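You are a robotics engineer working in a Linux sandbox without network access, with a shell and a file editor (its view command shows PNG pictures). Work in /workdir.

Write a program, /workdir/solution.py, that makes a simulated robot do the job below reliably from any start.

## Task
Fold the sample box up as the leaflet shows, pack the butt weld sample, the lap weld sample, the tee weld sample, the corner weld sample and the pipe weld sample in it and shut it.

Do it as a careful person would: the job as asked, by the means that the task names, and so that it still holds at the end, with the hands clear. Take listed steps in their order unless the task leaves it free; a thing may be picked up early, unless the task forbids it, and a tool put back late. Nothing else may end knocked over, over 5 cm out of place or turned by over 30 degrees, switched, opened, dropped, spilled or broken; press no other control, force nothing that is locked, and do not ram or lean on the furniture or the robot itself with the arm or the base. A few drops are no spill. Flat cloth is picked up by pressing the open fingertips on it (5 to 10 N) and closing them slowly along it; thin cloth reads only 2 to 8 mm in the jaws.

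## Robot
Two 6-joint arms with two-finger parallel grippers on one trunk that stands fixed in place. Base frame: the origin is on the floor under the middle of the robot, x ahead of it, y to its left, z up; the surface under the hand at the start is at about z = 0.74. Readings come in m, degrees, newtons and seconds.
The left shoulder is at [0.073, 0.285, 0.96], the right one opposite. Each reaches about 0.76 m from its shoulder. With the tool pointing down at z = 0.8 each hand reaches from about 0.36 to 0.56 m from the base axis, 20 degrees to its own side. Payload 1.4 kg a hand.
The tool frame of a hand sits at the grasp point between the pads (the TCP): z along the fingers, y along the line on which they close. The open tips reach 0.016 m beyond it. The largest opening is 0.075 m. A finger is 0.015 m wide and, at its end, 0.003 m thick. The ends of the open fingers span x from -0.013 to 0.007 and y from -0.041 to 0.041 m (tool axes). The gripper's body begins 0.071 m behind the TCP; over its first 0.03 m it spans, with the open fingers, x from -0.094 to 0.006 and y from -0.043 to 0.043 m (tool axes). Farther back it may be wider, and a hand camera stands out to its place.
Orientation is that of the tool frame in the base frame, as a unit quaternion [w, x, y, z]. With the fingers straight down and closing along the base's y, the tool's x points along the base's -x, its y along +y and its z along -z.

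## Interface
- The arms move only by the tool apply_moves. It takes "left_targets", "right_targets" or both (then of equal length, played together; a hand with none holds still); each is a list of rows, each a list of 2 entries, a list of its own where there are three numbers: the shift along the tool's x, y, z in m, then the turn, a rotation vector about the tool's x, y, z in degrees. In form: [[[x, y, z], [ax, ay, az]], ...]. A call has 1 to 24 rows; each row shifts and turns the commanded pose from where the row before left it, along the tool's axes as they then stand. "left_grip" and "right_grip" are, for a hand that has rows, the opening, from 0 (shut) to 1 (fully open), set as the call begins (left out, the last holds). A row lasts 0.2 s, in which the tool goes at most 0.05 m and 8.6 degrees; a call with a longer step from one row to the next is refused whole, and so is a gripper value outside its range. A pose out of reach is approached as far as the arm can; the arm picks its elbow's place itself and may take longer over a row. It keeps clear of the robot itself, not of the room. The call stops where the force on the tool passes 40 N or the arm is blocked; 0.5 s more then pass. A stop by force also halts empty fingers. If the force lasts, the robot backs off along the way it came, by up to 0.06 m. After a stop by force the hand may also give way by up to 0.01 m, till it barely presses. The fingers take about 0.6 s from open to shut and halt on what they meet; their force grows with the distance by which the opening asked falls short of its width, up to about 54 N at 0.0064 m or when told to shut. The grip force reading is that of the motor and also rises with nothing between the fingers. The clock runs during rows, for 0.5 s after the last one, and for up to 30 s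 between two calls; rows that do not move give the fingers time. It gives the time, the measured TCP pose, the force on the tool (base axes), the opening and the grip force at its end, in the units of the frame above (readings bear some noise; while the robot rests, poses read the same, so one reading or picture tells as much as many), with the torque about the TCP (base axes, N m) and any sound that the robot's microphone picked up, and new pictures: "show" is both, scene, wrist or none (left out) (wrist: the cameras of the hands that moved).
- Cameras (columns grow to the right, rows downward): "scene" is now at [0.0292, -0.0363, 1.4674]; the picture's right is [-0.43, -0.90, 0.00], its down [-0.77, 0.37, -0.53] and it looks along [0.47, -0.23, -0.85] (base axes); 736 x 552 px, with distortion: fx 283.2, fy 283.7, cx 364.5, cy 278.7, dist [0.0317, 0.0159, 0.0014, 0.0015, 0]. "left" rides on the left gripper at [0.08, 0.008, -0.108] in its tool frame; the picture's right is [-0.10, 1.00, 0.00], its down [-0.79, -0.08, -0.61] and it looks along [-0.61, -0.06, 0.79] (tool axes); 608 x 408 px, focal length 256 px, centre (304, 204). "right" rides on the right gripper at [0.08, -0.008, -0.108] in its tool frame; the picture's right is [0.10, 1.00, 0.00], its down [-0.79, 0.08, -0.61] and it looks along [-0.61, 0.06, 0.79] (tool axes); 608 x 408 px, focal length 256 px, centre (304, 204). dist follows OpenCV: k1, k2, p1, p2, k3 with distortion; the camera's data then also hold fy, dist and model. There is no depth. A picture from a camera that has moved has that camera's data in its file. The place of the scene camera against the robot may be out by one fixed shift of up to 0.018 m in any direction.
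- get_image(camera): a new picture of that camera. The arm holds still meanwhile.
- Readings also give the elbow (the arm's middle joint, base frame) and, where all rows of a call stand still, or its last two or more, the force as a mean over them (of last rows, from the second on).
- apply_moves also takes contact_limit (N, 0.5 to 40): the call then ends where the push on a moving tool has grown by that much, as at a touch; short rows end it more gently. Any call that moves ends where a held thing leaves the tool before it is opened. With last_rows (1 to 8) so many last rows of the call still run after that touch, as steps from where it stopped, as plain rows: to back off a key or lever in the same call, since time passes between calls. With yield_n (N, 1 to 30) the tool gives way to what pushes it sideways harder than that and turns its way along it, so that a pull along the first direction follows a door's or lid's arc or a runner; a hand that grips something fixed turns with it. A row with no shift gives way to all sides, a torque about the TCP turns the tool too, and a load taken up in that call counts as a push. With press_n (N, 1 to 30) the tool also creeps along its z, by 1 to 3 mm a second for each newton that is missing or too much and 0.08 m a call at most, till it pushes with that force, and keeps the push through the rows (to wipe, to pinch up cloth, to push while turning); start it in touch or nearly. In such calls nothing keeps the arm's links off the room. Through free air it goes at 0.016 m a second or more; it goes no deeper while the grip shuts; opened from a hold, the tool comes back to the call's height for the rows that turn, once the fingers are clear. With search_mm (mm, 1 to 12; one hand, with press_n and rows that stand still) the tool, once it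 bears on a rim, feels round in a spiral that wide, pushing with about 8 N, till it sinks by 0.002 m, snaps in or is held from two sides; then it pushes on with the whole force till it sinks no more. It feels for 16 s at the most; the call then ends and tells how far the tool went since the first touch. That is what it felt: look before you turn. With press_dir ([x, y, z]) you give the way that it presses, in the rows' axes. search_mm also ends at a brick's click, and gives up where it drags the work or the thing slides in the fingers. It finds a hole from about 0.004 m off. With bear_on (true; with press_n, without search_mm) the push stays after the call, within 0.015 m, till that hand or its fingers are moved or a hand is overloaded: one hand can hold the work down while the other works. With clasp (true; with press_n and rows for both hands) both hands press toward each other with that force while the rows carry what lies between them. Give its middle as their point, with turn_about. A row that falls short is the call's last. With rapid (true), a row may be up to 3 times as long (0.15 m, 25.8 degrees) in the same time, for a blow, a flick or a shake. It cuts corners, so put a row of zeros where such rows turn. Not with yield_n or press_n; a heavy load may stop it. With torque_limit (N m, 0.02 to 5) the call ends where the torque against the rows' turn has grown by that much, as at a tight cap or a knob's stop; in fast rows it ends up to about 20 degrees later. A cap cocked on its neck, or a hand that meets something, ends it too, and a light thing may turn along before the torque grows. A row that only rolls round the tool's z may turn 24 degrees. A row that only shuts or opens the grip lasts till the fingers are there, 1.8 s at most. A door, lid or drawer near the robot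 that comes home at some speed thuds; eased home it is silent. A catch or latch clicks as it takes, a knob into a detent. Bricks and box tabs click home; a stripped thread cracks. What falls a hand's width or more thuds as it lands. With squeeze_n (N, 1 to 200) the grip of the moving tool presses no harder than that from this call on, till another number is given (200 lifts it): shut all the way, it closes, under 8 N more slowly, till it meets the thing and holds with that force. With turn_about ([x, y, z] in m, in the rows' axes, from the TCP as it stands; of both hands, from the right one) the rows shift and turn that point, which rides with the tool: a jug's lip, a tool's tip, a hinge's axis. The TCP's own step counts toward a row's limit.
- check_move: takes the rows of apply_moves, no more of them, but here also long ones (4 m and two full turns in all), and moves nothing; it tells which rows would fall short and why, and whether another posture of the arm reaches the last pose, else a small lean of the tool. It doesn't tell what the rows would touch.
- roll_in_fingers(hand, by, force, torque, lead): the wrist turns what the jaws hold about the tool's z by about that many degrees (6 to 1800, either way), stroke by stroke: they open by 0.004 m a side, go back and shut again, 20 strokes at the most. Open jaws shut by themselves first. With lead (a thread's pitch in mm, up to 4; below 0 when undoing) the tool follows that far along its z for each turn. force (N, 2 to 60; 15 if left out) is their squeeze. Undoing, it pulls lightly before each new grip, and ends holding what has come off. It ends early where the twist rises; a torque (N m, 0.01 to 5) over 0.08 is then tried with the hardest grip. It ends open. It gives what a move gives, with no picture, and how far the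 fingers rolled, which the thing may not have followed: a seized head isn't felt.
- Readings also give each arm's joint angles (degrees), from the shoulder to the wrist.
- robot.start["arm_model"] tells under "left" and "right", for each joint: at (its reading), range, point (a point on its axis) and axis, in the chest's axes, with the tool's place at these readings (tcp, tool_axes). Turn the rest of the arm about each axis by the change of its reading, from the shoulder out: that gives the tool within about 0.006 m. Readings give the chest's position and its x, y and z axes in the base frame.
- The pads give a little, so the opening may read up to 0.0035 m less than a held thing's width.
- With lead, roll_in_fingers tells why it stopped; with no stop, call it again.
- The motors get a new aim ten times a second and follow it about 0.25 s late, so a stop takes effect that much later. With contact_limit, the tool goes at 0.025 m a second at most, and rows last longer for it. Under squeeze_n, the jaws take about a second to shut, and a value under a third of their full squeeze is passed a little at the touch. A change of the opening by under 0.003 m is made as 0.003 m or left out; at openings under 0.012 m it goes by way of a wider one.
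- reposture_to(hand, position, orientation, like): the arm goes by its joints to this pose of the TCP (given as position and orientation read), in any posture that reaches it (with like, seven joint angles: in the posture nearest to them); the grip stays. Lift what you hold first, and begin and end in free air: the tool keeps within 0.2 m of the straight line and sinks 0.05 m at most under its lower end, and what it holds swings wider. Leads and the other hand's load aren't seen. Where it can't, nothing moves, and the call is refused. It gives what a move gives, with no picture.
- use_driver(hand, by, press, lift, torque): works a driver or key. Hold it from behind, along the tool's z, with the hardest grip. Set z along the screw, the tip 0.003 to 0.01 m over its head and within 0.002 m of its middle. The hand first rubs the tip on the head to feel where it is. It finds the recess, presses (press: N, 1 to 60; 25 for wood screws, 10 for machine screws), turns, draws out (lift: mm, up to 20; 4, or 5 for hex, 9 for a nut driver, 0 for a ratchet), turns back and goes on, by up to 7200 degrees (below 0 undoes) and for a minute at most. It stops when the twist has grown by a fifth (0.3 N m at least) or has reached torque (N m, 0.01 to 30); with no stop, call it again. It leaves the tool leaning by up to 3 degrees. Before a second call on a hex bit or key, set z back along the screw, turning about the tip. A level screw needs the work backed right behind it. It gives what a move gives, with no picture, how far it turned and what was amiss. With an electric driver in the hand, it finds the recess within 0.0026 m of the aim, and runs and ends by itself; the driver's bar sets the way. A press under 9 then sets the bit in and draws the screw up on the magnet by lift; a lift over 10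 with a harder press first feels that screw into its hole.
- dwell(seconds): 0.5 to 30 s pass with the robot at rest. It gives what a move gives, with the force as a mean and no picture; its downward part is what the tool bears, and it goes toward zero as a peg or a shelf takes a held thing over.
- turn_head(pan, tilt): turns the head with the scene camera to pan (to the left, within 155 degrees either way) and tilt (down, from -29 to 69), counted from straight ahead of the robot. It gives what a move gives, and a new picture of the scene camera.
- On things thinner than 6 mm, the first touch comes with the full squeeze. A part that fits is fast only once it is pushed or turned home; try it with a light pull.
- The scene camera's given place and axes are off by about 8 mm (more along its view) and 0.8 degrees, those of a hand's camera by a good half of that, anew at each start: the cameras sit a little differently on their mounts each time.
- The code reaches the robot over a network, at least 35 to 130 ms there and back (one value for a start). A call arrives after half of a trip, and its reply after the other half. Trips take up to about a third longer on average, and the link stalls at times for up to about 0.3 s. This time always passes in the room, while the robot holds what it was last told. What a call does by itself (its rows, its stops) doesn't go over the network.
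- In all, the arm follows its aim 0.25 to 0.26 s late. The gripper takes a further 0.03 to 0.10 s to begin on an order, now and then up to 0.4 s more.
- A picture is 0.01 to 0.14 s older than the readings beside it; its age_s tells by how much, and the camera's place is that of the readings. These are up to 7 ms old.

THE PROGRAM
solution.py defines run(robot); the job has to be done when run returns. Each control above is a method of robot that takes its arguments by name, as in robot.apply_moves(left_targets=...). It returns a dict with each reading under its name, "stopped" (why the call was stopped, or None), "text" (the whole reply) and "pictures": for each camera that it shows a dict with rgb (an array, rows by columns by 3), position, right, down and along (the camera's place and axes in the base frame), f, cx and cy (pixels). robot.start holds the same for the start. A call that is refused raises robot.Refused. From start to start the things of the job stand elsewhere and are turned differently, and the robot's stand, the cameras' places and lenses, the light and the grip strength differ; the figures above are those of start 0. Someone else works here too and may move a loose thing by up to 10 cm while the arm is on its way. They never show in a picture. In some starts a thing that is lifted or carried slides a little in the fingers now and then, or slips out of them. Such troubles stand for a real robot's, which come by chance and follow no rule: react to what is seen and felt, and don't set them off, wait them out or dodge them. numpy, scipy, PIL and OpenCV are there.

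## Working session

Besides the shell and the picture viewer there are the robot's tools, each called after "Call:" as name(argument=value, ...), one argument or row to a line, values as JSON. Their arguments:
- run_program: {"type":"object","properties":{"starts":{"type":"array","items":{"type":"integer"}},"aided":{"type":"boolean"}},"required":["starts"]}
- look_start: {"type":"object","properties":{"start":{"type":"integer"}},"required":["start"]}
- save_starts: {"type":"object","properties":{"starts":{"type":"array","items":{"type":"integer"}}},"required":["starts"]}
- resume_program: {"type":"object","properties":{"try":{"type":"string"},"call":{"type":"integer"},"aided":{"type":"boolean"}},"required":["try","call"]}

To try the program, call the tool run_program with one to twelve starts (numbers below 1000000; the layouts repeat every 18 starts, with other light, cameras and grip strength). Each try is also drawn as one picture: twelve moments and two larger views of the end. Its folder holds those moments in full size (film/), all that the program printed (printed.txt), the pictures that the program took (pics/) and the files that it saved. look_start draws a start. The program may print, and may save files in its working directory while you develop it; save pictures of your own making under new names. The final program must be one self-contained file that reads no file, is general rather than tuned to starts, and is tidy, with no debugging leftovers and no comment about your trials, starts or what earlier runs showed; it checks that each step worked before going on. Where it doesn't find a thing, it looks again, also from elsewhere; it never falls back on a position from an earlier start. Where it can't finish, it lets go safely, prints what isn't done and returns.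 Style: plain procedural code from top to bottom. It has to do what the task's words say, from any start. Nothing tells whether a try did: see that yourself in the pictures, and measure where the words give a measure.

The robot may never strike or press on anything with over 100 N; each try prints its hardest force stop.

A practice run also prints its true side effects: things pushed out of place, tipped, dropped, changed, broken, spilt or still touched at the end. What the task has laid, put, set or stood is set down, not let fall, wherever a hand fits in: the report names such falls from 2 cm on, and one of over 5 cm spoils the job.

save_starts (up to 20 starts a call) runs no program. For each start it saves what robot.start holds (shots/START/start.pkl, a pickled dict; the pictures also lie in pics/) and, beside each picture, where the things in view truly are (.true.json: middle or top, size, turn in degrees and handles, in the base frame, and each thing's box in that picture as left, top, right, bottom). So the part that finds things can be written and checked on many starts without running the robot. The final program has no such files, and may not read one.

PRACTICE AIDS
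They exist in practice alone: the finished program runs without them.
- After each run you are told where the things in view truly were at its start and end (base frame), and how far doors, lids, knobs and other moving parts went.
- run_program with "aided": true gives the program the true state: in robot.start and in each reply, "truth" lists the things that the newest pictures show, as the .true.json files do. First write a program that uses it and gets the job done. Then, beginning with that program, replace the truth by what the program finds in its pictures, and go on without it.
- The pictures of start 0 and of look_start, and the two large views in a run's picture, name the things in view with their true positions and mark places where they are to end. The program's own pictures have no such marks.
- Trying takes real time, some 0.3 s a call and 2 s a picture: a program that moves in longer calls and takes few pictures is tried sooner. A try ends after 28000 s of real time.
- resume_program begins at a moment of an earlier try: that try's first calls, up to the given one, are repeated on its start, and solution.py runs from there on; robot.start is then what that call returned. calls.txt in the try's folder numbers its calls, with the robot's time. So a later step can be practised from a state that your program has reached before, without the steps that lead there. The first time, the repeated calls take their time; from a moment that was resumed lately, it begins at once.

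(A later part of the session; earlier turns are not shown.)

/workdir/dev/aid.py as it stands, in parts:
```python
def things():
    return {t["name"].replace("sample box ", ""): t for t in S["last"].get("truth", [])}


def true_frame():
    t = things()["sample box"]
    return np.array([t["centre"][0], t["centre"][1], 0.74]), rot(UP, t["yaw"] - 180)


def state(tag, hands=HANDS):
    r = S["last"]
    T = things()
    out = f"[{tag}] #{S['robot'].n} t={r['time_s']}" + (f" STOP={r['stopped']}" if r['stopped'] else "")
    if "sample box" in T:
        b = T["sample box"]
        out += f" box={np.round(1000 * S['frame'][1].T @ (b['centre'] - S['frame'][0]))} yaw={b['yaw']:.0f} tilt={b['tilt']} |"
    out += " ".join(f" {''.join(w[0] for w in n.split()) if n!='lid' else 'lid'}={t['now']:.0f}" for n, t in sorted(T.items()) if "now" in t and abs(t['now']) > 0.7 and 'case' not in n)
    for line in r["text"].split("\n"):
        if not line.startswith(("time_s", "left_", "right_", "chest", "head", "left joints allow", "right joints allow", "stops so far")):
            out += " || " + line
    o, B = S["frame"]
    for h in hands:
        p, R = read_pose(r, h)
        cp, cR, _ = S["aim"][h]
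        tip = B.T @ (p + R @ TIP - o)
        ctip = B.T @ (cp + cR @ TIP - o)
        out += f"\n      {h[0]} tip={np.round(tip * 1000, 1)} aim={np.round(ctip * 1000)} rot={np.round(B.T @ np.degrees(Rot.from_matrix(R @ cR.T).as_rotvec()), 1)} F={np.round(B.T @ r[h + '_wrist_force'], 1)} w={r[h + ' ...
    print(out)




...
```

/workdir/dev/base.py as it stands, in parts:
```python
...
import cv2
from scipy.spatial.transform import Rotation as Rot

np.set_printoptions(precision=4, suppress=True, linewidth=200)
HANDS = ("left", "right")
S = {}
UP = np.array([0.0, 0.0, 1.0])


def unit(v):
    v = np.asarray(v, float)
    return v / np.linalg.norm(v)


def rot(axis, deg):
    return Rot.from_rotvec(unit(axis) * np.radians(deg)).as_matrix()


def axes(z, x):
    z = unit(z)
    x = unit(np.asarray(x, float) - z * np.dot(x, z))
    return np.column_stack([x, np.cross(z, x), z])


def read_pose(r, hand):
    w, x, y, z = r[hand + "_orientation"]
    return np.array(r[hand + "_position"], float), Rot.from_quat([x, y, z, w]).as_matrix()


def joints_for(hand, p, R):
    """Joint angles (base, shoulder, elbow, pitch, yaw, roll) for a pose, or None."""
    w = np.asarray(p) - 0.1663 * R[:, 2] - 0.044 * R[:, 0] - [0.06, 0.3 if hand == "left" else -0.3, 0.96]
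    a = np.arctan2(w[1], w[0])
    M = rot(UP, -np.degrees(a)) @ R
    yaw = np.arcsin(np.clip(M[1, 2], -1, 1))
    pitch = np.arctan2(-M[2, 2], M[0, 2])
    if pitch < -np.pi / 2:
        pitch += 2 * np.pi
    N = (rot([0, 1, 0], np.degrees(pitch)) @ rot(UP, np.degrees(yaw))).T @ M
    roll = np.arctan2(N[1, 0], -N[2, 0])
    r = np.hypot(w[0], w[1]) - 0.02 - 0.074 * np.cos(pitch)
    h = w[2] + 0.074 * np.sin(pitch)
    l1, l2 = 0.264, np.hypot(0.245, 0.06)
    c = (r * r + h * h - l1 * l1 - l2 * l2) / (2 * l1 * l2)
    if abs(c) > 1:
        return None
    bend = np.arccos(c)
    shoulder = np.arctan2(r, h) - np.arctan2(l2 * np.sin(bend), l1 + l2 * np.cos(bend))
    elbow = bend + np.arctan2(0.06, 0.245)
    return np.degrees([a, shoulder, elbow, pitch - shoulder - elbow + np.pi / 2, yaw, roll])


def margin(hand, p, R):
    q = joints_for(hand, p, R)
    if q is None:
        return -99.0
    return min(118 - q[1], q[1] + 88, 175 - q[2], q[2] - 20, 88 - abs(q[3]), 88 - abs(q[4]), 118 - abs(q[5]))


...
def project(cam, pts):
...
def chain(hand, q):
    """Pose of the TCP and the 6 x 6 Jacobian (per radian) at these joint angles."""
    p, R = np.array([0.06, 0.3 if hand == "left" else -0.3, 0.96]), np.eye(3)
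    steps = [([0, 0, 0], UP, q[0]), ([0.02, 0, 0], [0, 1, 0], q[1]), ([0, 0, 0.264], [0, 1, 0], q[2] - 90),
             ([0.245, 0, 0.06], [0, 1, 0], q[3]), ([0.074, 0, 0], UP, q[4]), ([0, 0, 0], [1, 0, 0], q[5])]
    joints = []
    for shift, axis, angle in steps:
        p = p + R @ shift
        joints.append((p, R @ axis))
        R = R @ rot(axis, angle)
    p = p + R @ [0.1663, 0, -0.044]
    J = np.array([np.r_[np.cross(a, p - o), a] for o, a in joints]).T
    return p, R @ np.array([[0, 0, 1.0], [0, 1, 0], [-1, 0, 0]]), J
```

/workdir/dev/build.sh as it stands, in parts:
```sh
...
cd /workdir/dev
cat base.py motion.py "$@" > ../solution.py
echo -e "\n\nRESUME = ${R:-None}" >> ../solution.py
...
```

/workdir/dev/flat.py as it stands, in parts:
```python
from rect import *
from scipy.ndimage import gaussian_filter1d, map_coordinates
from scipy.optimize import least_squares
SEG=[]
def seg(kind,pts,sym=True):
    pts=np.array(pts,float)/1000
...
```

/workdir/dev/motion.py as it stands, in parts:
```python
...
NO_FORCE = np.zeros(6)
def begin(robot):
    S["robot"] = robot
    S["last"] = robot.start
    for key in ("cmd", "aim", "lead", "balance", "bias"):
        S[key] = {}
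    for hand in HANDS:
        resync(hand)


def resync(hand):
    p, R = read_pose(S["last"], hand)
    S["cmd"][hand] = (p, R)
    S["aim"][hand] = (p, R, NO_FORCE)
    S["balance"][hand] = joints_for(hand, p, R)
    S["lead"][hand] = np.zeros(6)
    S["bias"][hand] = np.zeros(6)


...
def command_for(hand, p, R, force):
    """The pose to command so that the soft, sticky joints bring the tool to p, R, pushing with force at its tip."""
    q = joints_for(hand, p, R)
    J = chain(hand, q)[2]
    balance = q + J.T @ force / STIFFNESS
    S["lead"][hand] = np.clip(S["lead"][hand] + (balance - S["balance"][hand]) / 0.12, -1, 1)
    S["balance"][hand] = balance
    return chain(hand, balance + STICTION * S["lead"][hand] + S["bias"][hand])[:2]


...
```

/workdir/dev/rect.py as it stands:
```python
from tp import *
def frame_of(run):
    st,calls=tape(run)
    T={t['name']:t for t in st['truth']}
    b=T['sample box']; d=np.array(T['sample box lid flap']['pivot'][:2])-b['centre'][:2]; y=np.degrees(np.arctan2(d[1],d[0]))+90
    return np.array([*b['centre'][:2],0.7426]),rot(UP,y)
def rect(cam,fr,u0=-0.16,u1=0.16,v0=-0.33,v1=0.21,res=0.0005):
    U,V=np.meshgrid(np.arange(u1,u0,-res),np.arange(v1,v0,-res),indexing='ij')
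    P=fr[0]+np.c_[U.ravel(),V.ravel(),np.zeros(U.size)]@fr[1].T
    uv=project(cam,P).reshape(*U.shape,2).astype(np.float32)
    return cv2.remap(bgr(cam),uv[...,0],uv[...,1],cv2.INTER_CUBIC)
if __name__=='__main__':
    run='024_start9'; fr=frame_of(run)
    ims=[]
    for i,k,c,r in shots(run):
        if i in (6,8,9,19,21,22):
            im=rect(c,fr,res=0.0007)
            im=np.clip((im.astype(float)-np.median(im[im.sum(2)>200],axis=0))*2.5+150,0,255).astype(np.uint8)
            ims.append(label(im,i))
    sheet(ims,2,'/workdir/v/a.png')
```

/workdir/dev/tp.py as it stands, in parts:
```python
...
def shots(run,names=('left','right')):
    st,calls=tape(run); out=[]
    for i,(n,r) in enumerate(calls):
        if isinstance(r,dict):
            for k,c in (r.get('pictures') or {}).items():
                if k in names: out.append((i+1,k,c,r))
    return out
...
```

```bash
cd /workdir/dev && mkdir -p old && cp base.py motion.py aid.py old/ && python3 - <<'E'
s=open('base.py').read()
s=s.replace("from scipy.spatial.transform import Rotation as Rot\n","from scipy.ndimage import gaussian_filter1d, map_coordinates\nfrom scipy.optimize import least_squares\nfrom scipy.spatial.transform import Rotation as Rot\n")
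s=s.replace('''def rot(axis, deg):
    return Rot.from_rotvec(unit(axis) * np.radians(deg)).as_matrix()
''','''def rot(axis, deg):
    return cv2.Rodrigues(unit(axis) * np.radians(deg))[0]


def sd(deg):
    return np.sin(np.radians(deg))


def cd(deg):
    return np.cos(np.radians(deg))
''')
s=s.replace('''    if abs(c) > 1:
        return None
    bend = np.arccos(c)''','''    bend = np.arccos(np.clip(c, -1, 1))''').replace(" for a pose, or None."," for a pose.")
s=s.replace('''    if q is None:
        return -99.0
''','')
s=s.replace("UP = np.array([0.0, 0.0, 1.0])","UP = np.array([0.0, 0.0, 1.0])\nTABLE = 0.74")
s=s.replace("    J = np.array([np.r_[np.cross(a, p - o), a] for o, a in joints]).T\n","    origins, spins = np.array(joints).transpose(1, 0, 2)\n    J = np.hstack([np.cross(spins, p - origins), spins]).T\n")
s+='''

# An arm's errors: joint offsets (deg), sag (deg per N m), shift (m), camera shift (m), camera turn (deg).
ARM_SPREAD = np.array([1, 1, 1, 4, 4, 2, 0.01, 0.3, 0.3, 1.5, 1.5, 0.01] + [0.015] * 3 + [0.003] * 3 + [0.4] * 3)


def joint_errors(hand, q, errors):
    _, R, J = chain(hand, q)
    weight = -7.0 * UP
    load = J.T @ np.r_[weight, np.cross(R @ [-0.035, 0, -0.1], weight)] - [0, 2.4, 1.9, 0, 0, 0]
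    return errors[:6] + errors[6:12] * load


def true_pose(hand, reply=None, errors=None):
    errors = S["errors"][hand] if errors is None else errors
    q = joints_for(hand, *read_pose(reply or S["last"], hand))
    p, R, _ = chain(hand, q + joint_errors(hand, q, errors))
    return p + errors[12:15], R


def joints_to_read(hand, p, R):
    """What the joints read when the tool truly is at p, R."""
    q = joints_for(hand, p - S["errors"][hand][12:15], R)
    return q - joint_errors(hand, q, S["errors"][hand])


def camera_on(hand, picture, p, R, errors):
    side = 1 if hand == "left" else -1
    look = axes([-0.609, -0.06 * side, 0.791], [-0.098 * side, 0.995, 0])
    look = R @ cv2.Rodrigues(np.radians(errors[18:21]))[0] @ look
    place = p + R @ (np.array([0.08, 0.008 * side, -0.108]) + errors[15:18])
    return dict(picture, position=place, right=look[:, 0], down=look[:, 1], along=look[:, 2])


def hand_camera(hand, reply, errors=None):
    errors = S["errors"][hand] if errors is None else errors
    return camera_on(hand, reply["pictures"][hand], *true_pose(hand, reply, errors), errors)
'''
open('base.py','w').write(s)
s=open('motion.py').read()
s=s.replace('''    for key in ("cmd", "aim", "lead", "balance", "bias"):''','''    S["errors"] = {hand: np.zeros(21) for hand in HANDS}
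    for key in ("cmd", "aim", "lead", "balance", "bias"):''')
s=s.replace('S["aim"][hand] = (p, R, NO_FORCE)','S["aim"][hand] = (*true_pose(hand), NO_FORCE)')
s=s.replace('''    q = joints_for(hand, p, R)
    J = chain''','''    q = joints_to_read(hand, p, R)
    J = chain''')
open('motion.py','w').write(s)
s=open('aid.py').read()
s=s[:s.index("def sd(")].replace("p, R = read_pose(r, h)","p, R = true_pose(h)")
s=s.replace('''    t = things()["sample box"]
    return np.array([t["centre"][0], t["centre"][1], 0.74]), rot(UP, t["yaw"] - 180)''','''    T = things()
    t = T["sample box"]
    yaw = t["yaw"] - 180
    if "lid" in T and abs(T.get("back wall", {}).get("now", 9)) < 3:
        d = np.array(T["lid"]["centre"]) - t["centre"]
        yaw = (yaw + ((np.degrees(np.arctan2(d[1], d[0])) + 90 - yaw + 180) % 360 - 180) * 0.7)
    return np.array([t["centre"][0], t["centre"][1], 0.74]), rot(UP, yaw)''')
open('aid.py','w').write(s)
E
cat > calib.py <<'E'


CARD = 0.0026
# Marks on the flat blank, in mm: u runs across it, v from the lid to the front wall. Each is mirrored in u.
FLAT_MARKS = [
    ("crease", [(91.4, -66), (91.4, 66)]), ("crease", [(87, -137), (87, -255)]),
    ("crease", [(0, 74), (86, 74)]), ("crease", [(0, -74), (86, -74)]), ("crease", [(0, -127.1), (84, -127.1)]),
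    ("crease", [(0, -265.1), (80, -265.1)]), ("crease", [(98, 70.6), (140, 70.6)]), ("crease", [(98, -70.6), (140, -70.6)]),
    ("slit", [(93, 75), (93, 124)]), ("slit", [(93, -75), (93, -124)]), ("slot", [(35, 66.4), (66, 66.4)]),
    ("edge", [(144.8, 68), (144.8, -68)]), ("edge", [(131.3, -186), (131.3, -242.5), (89, -259)]),
    ("edge", [(82, -269), (70, -309.3), (0, -309.3)]), ("edge", [(131, -129.4), (97, -129.4)]),
    ("edge", [(90, -135.5), (104, -142), (118, -158)]), ("edge", [(97, 129.4), (131, 129.4)]),
    ("edge", [(0, 183), (30, 183)]), ("edge", [(36, 185.2), (65, 185.2)])]


def frame_of(place):
    """Origin and axes of the box's frame from its x, y and yaw."""
    return np.array([place[0], place[1], TABLE]), rot(UP, place[2])


def flat_marks(step=0.006):
    points, normals, kinds = [], [], []
    for kind, line in FLAT_MARKS:
        line = np.array(line) / 1000
        for a, b in zip(line, line[1:]):
            n, along = max(1, round(np.linalg.norm(b - a) / step)), unit(b - a)
            for s in (np.arange(n) + 0.5) / n:
                for mirror in ([1, 1, 1], [-1, 1, 1]):
                    points.append(np.r_[a + (b - a) * s, CARD] * mirror)
                    normals.append(np.array([-along[1], along[0], 0]) * mirror)
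                    kinds.append(kind)
    return np.array(points), np.array(normals), np.array(kinds)


def prepare(picture):
    """The picture's log brightness, and a mask of what is neither card nor wood."""
    if "log" not in picture:
        rgb = picture["rgb"].astype(np.float32)
        warmth = cv2.GaussianBlur((rgb[..., 0] - rgb[..., 2]) / (rgb.sum(2) + 1), (0, 0), 1)
        cold = (warmth < 0.5 * np.percentile(warmth, 70)).astype(np.uint8)
        picture["log"] = np.log(rgb.mean(2) + 8)
        picture["hidden"] = cv2.dilate(cv2.morphologyEx(cold, cv2.MORPH_OPEN, np.ones((9, 9))), np.ones((5, 5)))
    return picture


def match_flat(cam, place, reach):
    """Seek each mark across its line, up to reach (mm) away. Gives points, pixels, pixel normals and weights."""
    origin, B = frame_of(place)
    points, normals, kinds = flat_marks()
    P, N = origin + points @ B.T, normals @ B.T
    T = np.cross(UP, N)
    across = np.arange(-2 * round(1.3 * reach + 8), 2 * round(1.3 * reach + 8) + 1) / 2
    grid = P[:, None, None] + N[:, None, None] * across[:, None, None] / 1000 + T[:, None, None] * np.linspace(-0.003, 0.003, 5)[:, None]
    rows_cols = project(cam, grid).T[::-1].reshape(2, *grid.shape[:3])
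    profile = map_coordinates(cam["log"], rows_cols, order=1, mode="nearest").mean(2)
    hidden = map_coordinates(cam["hidden"], rows_cols, order=0, cval=1).max(2).astype(float)
    hidden = gaussian_filter1d(hidden, 4, axis=1) > 0.05

    def valley(sigma):
        return gaussian_filter1d(profile, 2 * sigma, axis=1, order=2) * 4 * sigma ** 2

    faint = valley(3.5 if reach > 4 else 2.2)
    faces_camera = ((cam["position"] - P) * N).sum(1) > 0.02
    drop = -gaussian_filter1d(profile, 1.5, axis=1, order=1) * 50 * faces_camera[:, None]
    response = np.select([(kinds == k)[:, None] for k in ("crease", "slit", "slot")],
                         [np.tanh(faint / 0.025), 2 * np.tanh(valley(1) / 0.1), 2 * np.tanh(valley(2) / 0.12)], 1.5 * np.tanh(drop / 2))
    response[hidden] = 0
    best = (response * np.exp(-0.5 * (across / reach) ** 2) * (abs(across) < 1.3 * reach)).argmax(1).clip(1, len(across) - 2)
    before, peak, after = (response[np.arange(len(best)), best + k] for k in (-1, 0, 1))
    shift = across[best] + 0.5 * np.clip(0.5 * (before - after) / np.minimum(before - 2 * peak + after, -1e-6), -2, 2)
    good = (peak > 0.25) & ~hidden[:, len(across) // 2]
    found = P[good] + N[good] * shift[good, None] / 1000
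    pixels = project(cam, found)
    tangent = project(cam, found + 0.002 * T[good]) - pixels
    return points[good], pixels, tangent[:, ::-1] * [1, -1] / np.linalg.norm(tangent, axis=1)[:, None], peak[good]


def misses(cam, place, match):
    origin, B = frame_of(place)
    return ((project(cam, origin + match[0] @ B.T) - match[1]) * match[2]).sum(1)


def softened(cam, place, match, scale):
    miss = misses(cam, place, match) / scale
    return np.sqrt(match[3]) * np.sign(miss) * np.sqrt(np.log1p(miss ** 2))


def nudged(cam, x):
    """The camera shifted by x[:3] (m) and turned by x[3:] (deg) about a point 0.15 m ahead of it."""
    R, ahead = cv2.Rodrigues(np.radians(x[3:]))[0], 0.15 * np.asarray(cam["along"])
    return dict(cam, position=cam["position"] + x[:3] + ahead - R @ ahead, **{k: R @ cam[k] for k in ("right", "down", "along")})


def align_flat(cam, place, spread, reaches, start=np.zeros(6)):
    """Move the camera till the blank's marks fit its picture. Gives the fit's strength, its share of good marks and the match."""
    x, spread = start, np.repeat(spread, 3)
    for reach in reaches:
        match = match_flat(nudged(cam, x), place, reach)
        x = least_squares(lambda y: np.r_[softened(nudged(cam, y), place, match, max(1, reach / 4)), y / spread],
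                          x, x_scale=spread, ftol=1e-4).x
    close = abs(misses(nudged(cam, x), place, match)) < 1
    return match[3][close].sum(), close.sum() / max(len(close), 1), match


def fingertip_pixels(hand, replies):
    """Where the tips show, from the median of pictures taken at one opening."""
    light = np.median([np.exp(r["pictures"][hand]["log"]) for r in replies], axis=0).astype(np.float32)
    cam = camera_on(hand, replies[0]["pictures"][hand], np.zeros(3), np.eye(3), np.zeros(21))
    width = np.mean([r[hand + "_width"] for r in replies])
    tips = np.array([[0.005, side * (width / 2 + 0.0015), 0.016] for side in (-1, 1)])
    pixels = []
    for x, y in project(cam, tips).round().astype(int):
        patch = cv2.resize(light[y - 20:y + 30, x - 20:x + 20], None, fx=4, fy=4, interpolation=cv2.INTER_CUBIC)
        patch = cv2.GaussianBlur(patch, (0, 0), 2)
        labels = cv2.connectedComponents((patch < (np.median(patch[:20]) + np.percentile(patch[-30:], 15)) / 2).astype(np.uint8))[1]
        finger = labels == np.bincount(labels[-1][labels[-1] > 0], minlength=2).argmax()
        top = np.argmax(finger.sum(1) >= 8)
        pixels.append([x - 20.4 + np.nonzero(finger[top + 4:top + 16])[1].mean() / 4, y - 20.5 + top / 4])
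    return tips, np.array(pixels)


def fit_arm(hand, views, tips, place, free):
    """Fit the arm's errors, and the blank's place as far as free allows, to the matched views."""
    spread = np.r_[ARM_SPREAD, free]

    def residuals(x):
        errors, moved = x[:21], place + x[21:]
        parts = [0.25 * softened(hand_camera(hand, r, errors), moved, match, 1) for r, match in views]
        cam = camera_on(hand, views[0][0]["pictures"][hand], np.zeros(3), np.eye(3), errors)
        parts += [(project(cam, points) - pixels).ravel() / 0.5 for points, pixels in tips]
        return np.concatenate(parts + [x / spread])

    x = least_squares(residuals, np.r_[S["errors"][hand], 0, 0, 0], x_scale=spread, ftol=1e-5).x
    S["errors"][hand] = x[:21]
    return place + x[21:]
E
cat > t.py <<'E'
import sys,time,pickle
from tp import *
exec(open('calib.py').read())
import rect
for run in ('024_start9','024_start15'):
    o,B=rect.frame_of(run); place=np.array([o[0],o[1],np.degrees(np.arctan2(B[1,0],B[0,0]))])
    S['errors']={h:np.zeros(21) for h in HANDS}
    for hand in HANDS:
        t0=time.time()
        views=[]
        for i,k,c,r in shots(run,(hand,)):
            prepare(c); cam=hand_camera(hand,r)
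            if not views:
                res=[align_flat(cam,place,[0.02,4],(22,14,9,6,4,2.5,2.5),np.array([a,b,0,0,0,0])) for a,b in ((0,0),(.015,.015),(-.015,.015),(.015,-.015),(-.015,-.015))]
                print([ (int(a),round(b,2)) for a,b,_ in res])
                st,sh,m=max(res,key=lambda t:t[0])
            else: st,sh,m=align_flat(cam,place,[0.008,2],(10,6,4,2.5,2.5))
            print(int(st),round(sh,2),end='; ')
            views.append((r,m)); fit_arm(hand,views,[],place,[1e-5,1e-5,1e-3])
        tips=[fingertip_pixels(hand,[v[0] for v in views])]
        for rep in range(2):
            fit_arm(hand,views,tips,place,[1e-5,1e-5,1e-3])
            views=[(r,match_flat(hand_camera(hand,r),place,2.5)) for r,_ in views]
        e=S['errors'][hand]
        print('\n',run,hand,round(time.time()-t0),'dq',np.round(e[:6],1),'sag',np.round(e[6:12],2),'t',np.round(e[12:18]*1000,1),np.round(e[18:],2))
        print('  miss',[round(float(np.median(abs(misses(hand_camera(hand,r),place,m)))),2) for r,m in views])
    pickle.dump(S['errors'],open(f'err_{run}.pkl','wb'))
E
python3 t.py
```

```text
[(148, np.float64(0.89)), (52, np.float64(0.81)), (50, np.float64(0.6)), (148, np.float64(0.89)), (148, np.float64(0.89))]
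148 0.89; 130 0.84; 181 0.88; 146 0.79; 100 0.72; 151 0.88; 129 0.95; 163 0.88; 151 0.92; 61 0.85; 110 0.91; 142 0.89; 
 024_start9 left 13 dq [ 0.2 -1.1  0.5 -0.  -1.  -0.7] sag [0.   0.4  0.03 0.91 1.54 0.  ] t [ 3.7  1.4 -3.9  2.2 -1.6 -4.5] [ 0.43  0.35 -0.07]
  miss [0.74, 0.81, 0.68, 0.89, 0.91, 0.9, 0.81, 0.34, 0.51, 0.46, 0.42, 0.56]
[(160, np.float64(0.89)), (160, np.float64(0.89)), (160, np.float64(0.89)), (160, np.float64(0.89)), (160, np.float64(0.89))]
160 0.89; 167 0.88; 158 0.84; 150 0.86; 121 0.87; 152 0.87; 183 0.94; 168 0.85; 113 0.83; 89 0.89; 94 0.91; 151 0.92; 
 024_start9 right 18 dq [-0.2 -1.3  1.8 -3.4  1.4  1.2] sag [-0.    0.46 -0.06  0.74  1.1  -0.  ] t [-4.6 -2.4 -0.8  1.9  1.4  2.6] [ 0.16  0.52 -0.17]
  miss [0.61, 0.5, 1.23, 0.56, 0.64, 0.94, 0.49, 1.21, 0.57, 0.94, 0.44, 0.59]
[(158, np.float64(0.9)), (58, np.float64(0.83)), (46, np.float64(0.52)), (158, np.float64(0.9)), (158, np.float64(0.9))]
158 0.9; 153 0.82; 184 0.83; 146 0.81; 118 0.81; 133 0.78; 137 0.93; 183 0.87; 155 0.89; 74 0.88; 112 0.9; 147 0.89; 
 024_start15 left 16 dq [ 0.1 -0.9  0.7 -2.4 -1.5 -0.7] sag [-0.    0.48 -0.03  1.08  1.34 -0.  ] t [-6.4  3.4 -2.1  4.8 -0.7 -2.5] [ 0.21 -0.31 -0.16]
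  miss [0.58, 0.51, 0.72, 0.92, 0.79, 0.74, 0.79, 0.47, 0.66, 0.53, 0.45, 0.65]
[(116, np.float64(0.88)), (72, np.float64(0.68)), (75, np.float64(0.72)), (116, np.float64(0.88)), (116, np.float64(0.88))]
116 0.88; 132 0.86; 143 0.8; 115 0.85; 75 0.84; 111 0.86; 155 0.94; 133 0.81; 94 0.83; 81 0.92; 86 0.94; 118 0.88; 
 024_start15 right 17 dq [ 1.4 -0.8  0.2  4.7 -3.7 -0.2] sag [-0.    0.37 -0.05  1.48  1.69 -0.  ] t [21.4  2.5 -7.   0.3  0.2  3.5] [-0.29  0.51 -0.15]
  miss [0.74, 0.68, 1.13, 0.84, 0.69, 1.19, 0.68, 0.48, 0.77, 0.87, 0.63, 0.65]
```

```bash
cd /workdir/dev; ls; cat base.py; cat motion.py
```

```text
aid.py
base.py
build.sh
cal.pkl
cal.py
calib.py
dry.py
e1.py
e2.py
e3.py
e4.py
e5.py
e6.py
e7.py
err_024_start15.pkl
err_024_start9.pkl
f1.py
flat.py
kin.py
model.py
motion.py
old
p.sh
rect.py
t.py
tape.py
tips.py
top.py
tp.py
import numpy as np
import cv2
from scipy.ndimage import gaussian_filter1d, map_coordinates
from scipy.optimize import least_squares
from scipy.spatial.transform import Rotation as Rot

np.set_printoptions(precision=4, suppress=True, linewidth=200)
HANDS = ("left", "right")
S = {}
UP = np.array([0.0, 0.0, 1.0])
TABLE = 0.74


def unit(v):
    v = np.asarray(v, float)
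    return v / np.linalg.norm(v)


def rot(axis, deg):
    return cv2.Rodrigues(unit(axis) * np.radians(deg))[0]


def sd(deg):
    return np.sin(np.radians(deg))


def cd(deg):
    return np.cos(np.radians(deg))


def axes(z, x):
    z = unit(z)
    x = unit(np.asarray(x, float) - z * np.dot(x, z))
    return np.column_stack([x, np.cross(z, x), z])


def read_pose(r, hand):
    w, x, y, z = r[hand + "_orientation"]
    return np.array(r[hand + "_position"], float), Rot.from_quat([x, y, z, w]).as_matrix()


def joints_for(hand, p, R):
    """Joint angles (base, shoulder, elbow, pitch, yaw, roll) for a pose."""
    w = np.asarray(p) - 0.1663 * R[:, 2] - 0.044 * R[:, 0] - [0.06, 0.3 if hand == "left" else -0.3, 0.96]
    a = np.arctan2(w[1], w[0])
    M = rot(UP, -np.degrees(a)) @ R
    yaw = np.arcsin(np.clip(M[1, 2], -1, 1))
    pitch = np.arctan2(-M[2, 2], M[0, 2])
    if pitch < -np.pi / 2:
        pitch += 2 * np.pi
    N = (rot([0, 1, 0], np.degrees(pitch)) @ rot(UP, np.degrees(yaw))).T @ M
    roll = np.arctan2(N[1, 0], -N[2, 0])
    r = np.hypot(w[0], w[1]) - 0.02 - 0.074 * np.cos(pitch)
    h = w[2] + 0.074 * np.sin(pitch)
    l1, l2 = 0.264, np.hypot(0.245, 0.06)
    c = (r * r + h * h - l1 * l1 - l2 * l2) / (2 * l1 * l2)
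    bend = np.arccos(np.clip(c, -1, 1))
    shoulder = np.arctan2(r, h) - np.arctan2(l2 * np.sin(bend), l1 + l2 * np.cos(bend))
    elbow = bend + np.arctan2(0.06, 0.245)
    return np.degrees([a, shoulder, elbow, pitch - shoulder - elbow + np.pi / 2, yaw, roll])


def margin(hand, p, R):
    q = joints_for(hand, p, R)
    return min(118 - q[1], q[1] + 88, 175 - q[2], q[2] - 20, 88 - abs(q[3]), 88 - abs(q[4]), 118 - abs(q[5]))


def ray(cam, px):
    px = np.asarray(px, float).reshape(-1, 2)
    K = np.array([[cam["f"], 0, cam["cx"]], [0, cam.get("fy", cam["f"]), cam["cy"]], [0, 0, 1.0]])
    n = cv2.undistortPoints(px.reshape(-1, 1, 2), K, np.asarray(cam.get("dist", np.zeros(5)), float)).reshape(-1, 2)
    return n[:, :1] * cam["right"] + n[:, 1:] * cam["down"] + cam["along"]


def on_plane(cam, px, z):
    d = ray(cam, px)
    return cam["position"] + d * ((z - cam["position"][2]) / d[:, 2:])


def project(cam, pts):
    q = (np.asarray(pts, float).reshape(-1, 3) - cam["position"]) @ np.column_stack([cam["right"], cam["down"], cam["along"]])
    z = np.maximum(q[:, 2], 1e-3)
    x, y = q[:, 0] / z, q[:, 1] / z
    if "dist" in cam:
        k1, k2, p1, p2, k3 = cam["dist"]
        r2 = x * x + y * y
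        g = 1 + r2 * (k1 + r2 * (k2 + r2 * k3))
        x, y = x * g + 2 * p1 * x * y + p2 * (r2 + 2 * x * x), y * g + p1 * (r2 + 2 * y * y) + 2 * p2 * x * y
    return np.column_stack([cam["cx"] + cam["f"] * x, cam["cy"] + cam.get("fy", cam["f"]) * y])


def chain(hand, q):
    """Pose of the TCP and the 6 x 6 Jacobian (per radian) at these joint angles."""
    p, R = np.array([0.06, 0.3 if hand == "left" else -0.3, 0.96]), np.eye(3)
    steps = [([0, 0, 0], UP, q[0]), ([0.02, 0, 0], [0, 1, 0], q[1]), ([0, 0, 0.264], [0, 1, 0], q[2] - 90),
             ([0.245, 0, 0.06], [0, 1, 0], q[3]), ([0.074, 0, 0], UP, q[4]), ([0, 0, 0], [1, 0, 0], q[5])]
    joints = []
    for shift, axis, angle in steps:
        p = p + R @ shift
        joints.append((p, R @ axis))
        R = R @ rot(axis, angle)
    p = p + R @ [0.1663, 0, -0.044]
    origins, spins = np.array(joints).transpose(1, 0, 2)
    J = np.hstack([np.cross(spins, p - origins), spins]).T
    return p, R @ np.array([[0, 0, 1.0], [0, 1, 0], [-1, 0, 0]]), J


# An arm's errors: joint offsets (deg), sag (deg per N m), shift (m), camera shift (m), camera turn (deg).
ARM_SPREAD = np.array([1, 1, 1, 4, 4, 2, 0.01, 0.3, 0.3, 1.5, 1.5, 0.01] + [0.015] * 3 + [0.003] * 3 + [0.4] * 3)


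def joint_errors(hand, q, errors):
    _, R, J = chain(hand, q)
    weight = -7.0 * UP
    load = J.T @ np.r_[weight, np.cross(R @ [-0.035, 0, -0.1], weight)] - [0, 2.4, 1.9, 0, 0, 0]
    return errors[:6] + errors[6:12] * load


def true_pose(hand, reply=None, errors=None):
    errors = S["errors"][hand] if errors is None else errors
    q = joints_for(hand, *read_pose(reply or S["last"], hand))
    p, R, _ = chain(hand, q + joint_errors(hand, q, errors))
    return p + errors[12:15], R


def joints_to_read(hand, p, R):
    """What the joints read when the tool truly is at p, R."""
    q = joints_for(hand, p - S["errors"][hand][12:15], R)
    return q - joint_errors(hand, q, S["errors"][hand])


def camera_on(hand, picture, p, R, errors):
    side = 1 if hand == "left" else -1
    look = axes([-0.609, -0.06 * side, 0.791], [-0.098 * side, 0.995, 0])
    look = R @ cv2.Rodrigues(np.radians(errors[18:21]))[0] @ look
    place = p + R @ (np.array([0.08, 0.008 * side, -0.108]) + errors[15:18])
    return dict(picture, position=place, right=look[:, 0], down=look[:, 1], along=look[:, 2])


def hand_camera(hand, reply, errors=None):
    errors = S["errors"][hand] if errors is None else errors
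    return camera_on(hand, reply["pictures"][hand], *true_pose(hand, reply, errors), errors)


STIFFNESS = np.array([1.4, 1.4, 1.4, 0.19, 0.19, 0.19])
STICTION = np.array([0.38, 1.08, 0.8, 0.6, 0.6, 0.58])
TIP = np.array([0.0, 0.0, 0.016])
NO_FORCE = np.zeros(6)


def begin(robot):
    S["robot"] = robot
    S["last"] = robot.start
    S["errors"] = {hand: np.zeros(21) for hand in HANDS}
    for key in ("cmd", "aim", "lead", "balance", "bias"):
        S[key] = {}
    for hand in HANDS:
        resync(hand)


def resync(hand):
    p, R = read_pose(S["last"], hand)
    S["cmd"][hand] = (p, R)
    S["aim"][hand] = (*true_pose(hand), NO_FORCE)
    S["balance"][hand] = joints_for(hand, p, R)
    S["lead"][hand] = np.zeros(6)
    S["bias"][hand] = np.zeros(6)


def full(pose):
    return np.asarray(pose[0], float), pose[1], np.asarray(pose[2], float) if len(pose) > 2 else NO_FORCE


def between(a, b, n):
    a, b = full(a), full(b)
    turn = Rot.from_matrix(a[1].T @ b[1]).as_rotvec()
    return [(a[0] + (b[0] - a[0]) * s, a[1] @ Rot.from_rotvec(turn * s).as_matrix(), a[2] + (b[2] - a[2]) * s)
            for s in np.arange(1, n + 1) / n]


def rows_needed(a, b, step, turn):
    angle = np.degrees(Rot.from_matrix(a[1].T @ b[1]).magnitude())
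    return max(1, int(np.ceil(max(np.linalg.norm(b[0] - a[0]) / step, angle / turn))))


def command_for(hand, p, R, force):
    """The pose to command so that the soft, sticky joints bring the tool to p, R, pushing with force at its tip."""
    q = joints_to_read(hand, p, R)
    J = chain(hand, q)[2]
    balance = q + J.T @ force / STIFFNESS
    S["lead"][hand] = np.clip(S["lead"][hand] + (balance - S["balance"][hand]) / 0.12, -1, 1)
    S["balance"][hand] = balance
    return chain(hand, balance + STICTION * S["lead"][hand] + S["bias"][hand])[:2]


def play(tracks, grips=None, rest=2, **extra):
    """Play lists of aims, one per row, for one or both hands."""
    poses = {h: [] for h in tracks}
    now = dict(S["cmd"])
    for k in range(max(len(t) for t in tracks.values())):
        to = {h: command_for(h, *t[min(k, len(t) - 1)]) for h, t in tracks.items()}
        n = max(rows_needed(now[h], to[h], 0.048, 8.4) for h in tracks)
        for h in tracks:
            poses[h] += between(now[h], to[h], n)
        now.update(to)
    for h in tracks:
        poses[h] += poses[h][-1:] * rest
        S["aim"][h] = tracks[h][-1]
    n = max(len(t) for t in poses.values())
    for first in range(0, n, 24):
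        args = dict(extra)
        if first + 24 < n:
            args.pop("show", None)
        for hand, track in poses.items():
            rows = []
            for p, R, _ in track[first:first + 24]:
                p0, R0 = S["cmd"][hand]
                if margin(hand, p, R) < 0:
                    print("!! out of reach", hand, p, joints_for(hand, p, R))
                rows.append([(R0.T @ (p - p0)).tolist(), np.degrees(Rot.from_matrix(R0.T @ R).as_rotvec()).tolist()])
                S["cmd"][hand] = (p, R)
            args[hand + "_targets"] = rows
            if grips and hand in grips and first == 0:
                args[hand + "_grip"] = float(grips[hand])
        S["last"] = r = S["robot"].apply_moves(**args)
        S.setdefault("log", []).append((dict(S["cmd"]), dict(S["aim"]), {k: v for k, v in r.items() if k != "pictures"}))
        if r["stopped"] or "out of reach" in r["text"]:
            print("!!", r["stopped"], [l for l in r["text"].split("\n") if "out of reach" in l])
            for hand in tracks:
                resync(hand)
            break
    return r


def go(left=None, right=None, grips=None, step=0.035, turn=7.0, **extra):
    goals = {h: [g] if isinstance(g, tuple) else g for h, g in (("left", left), ("right", right)) if g is not None}
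    tracks = {h: [] for h in goals}
    now = {h: S["aim"][h] for h in goals}
    for k in range(max(len(g) for g in goals.values())):
        to = {h: full(g[min(k, len(g) - 1)]) for h, g in goals.items()}
        n = max(max(rows_needed(now[h], to[h], step, turn), int(np.linalg.norm(to[h][2][:3] - now[h][2][:3]) / 3)) for h in goals)
        for h in goals:
            tracks[h] += between(now[h], to[h], n)
        now = to
    return play(tracks, grips, **extra)


DOWN = axes([0, 0, -1], [-1, 0, 0])
```

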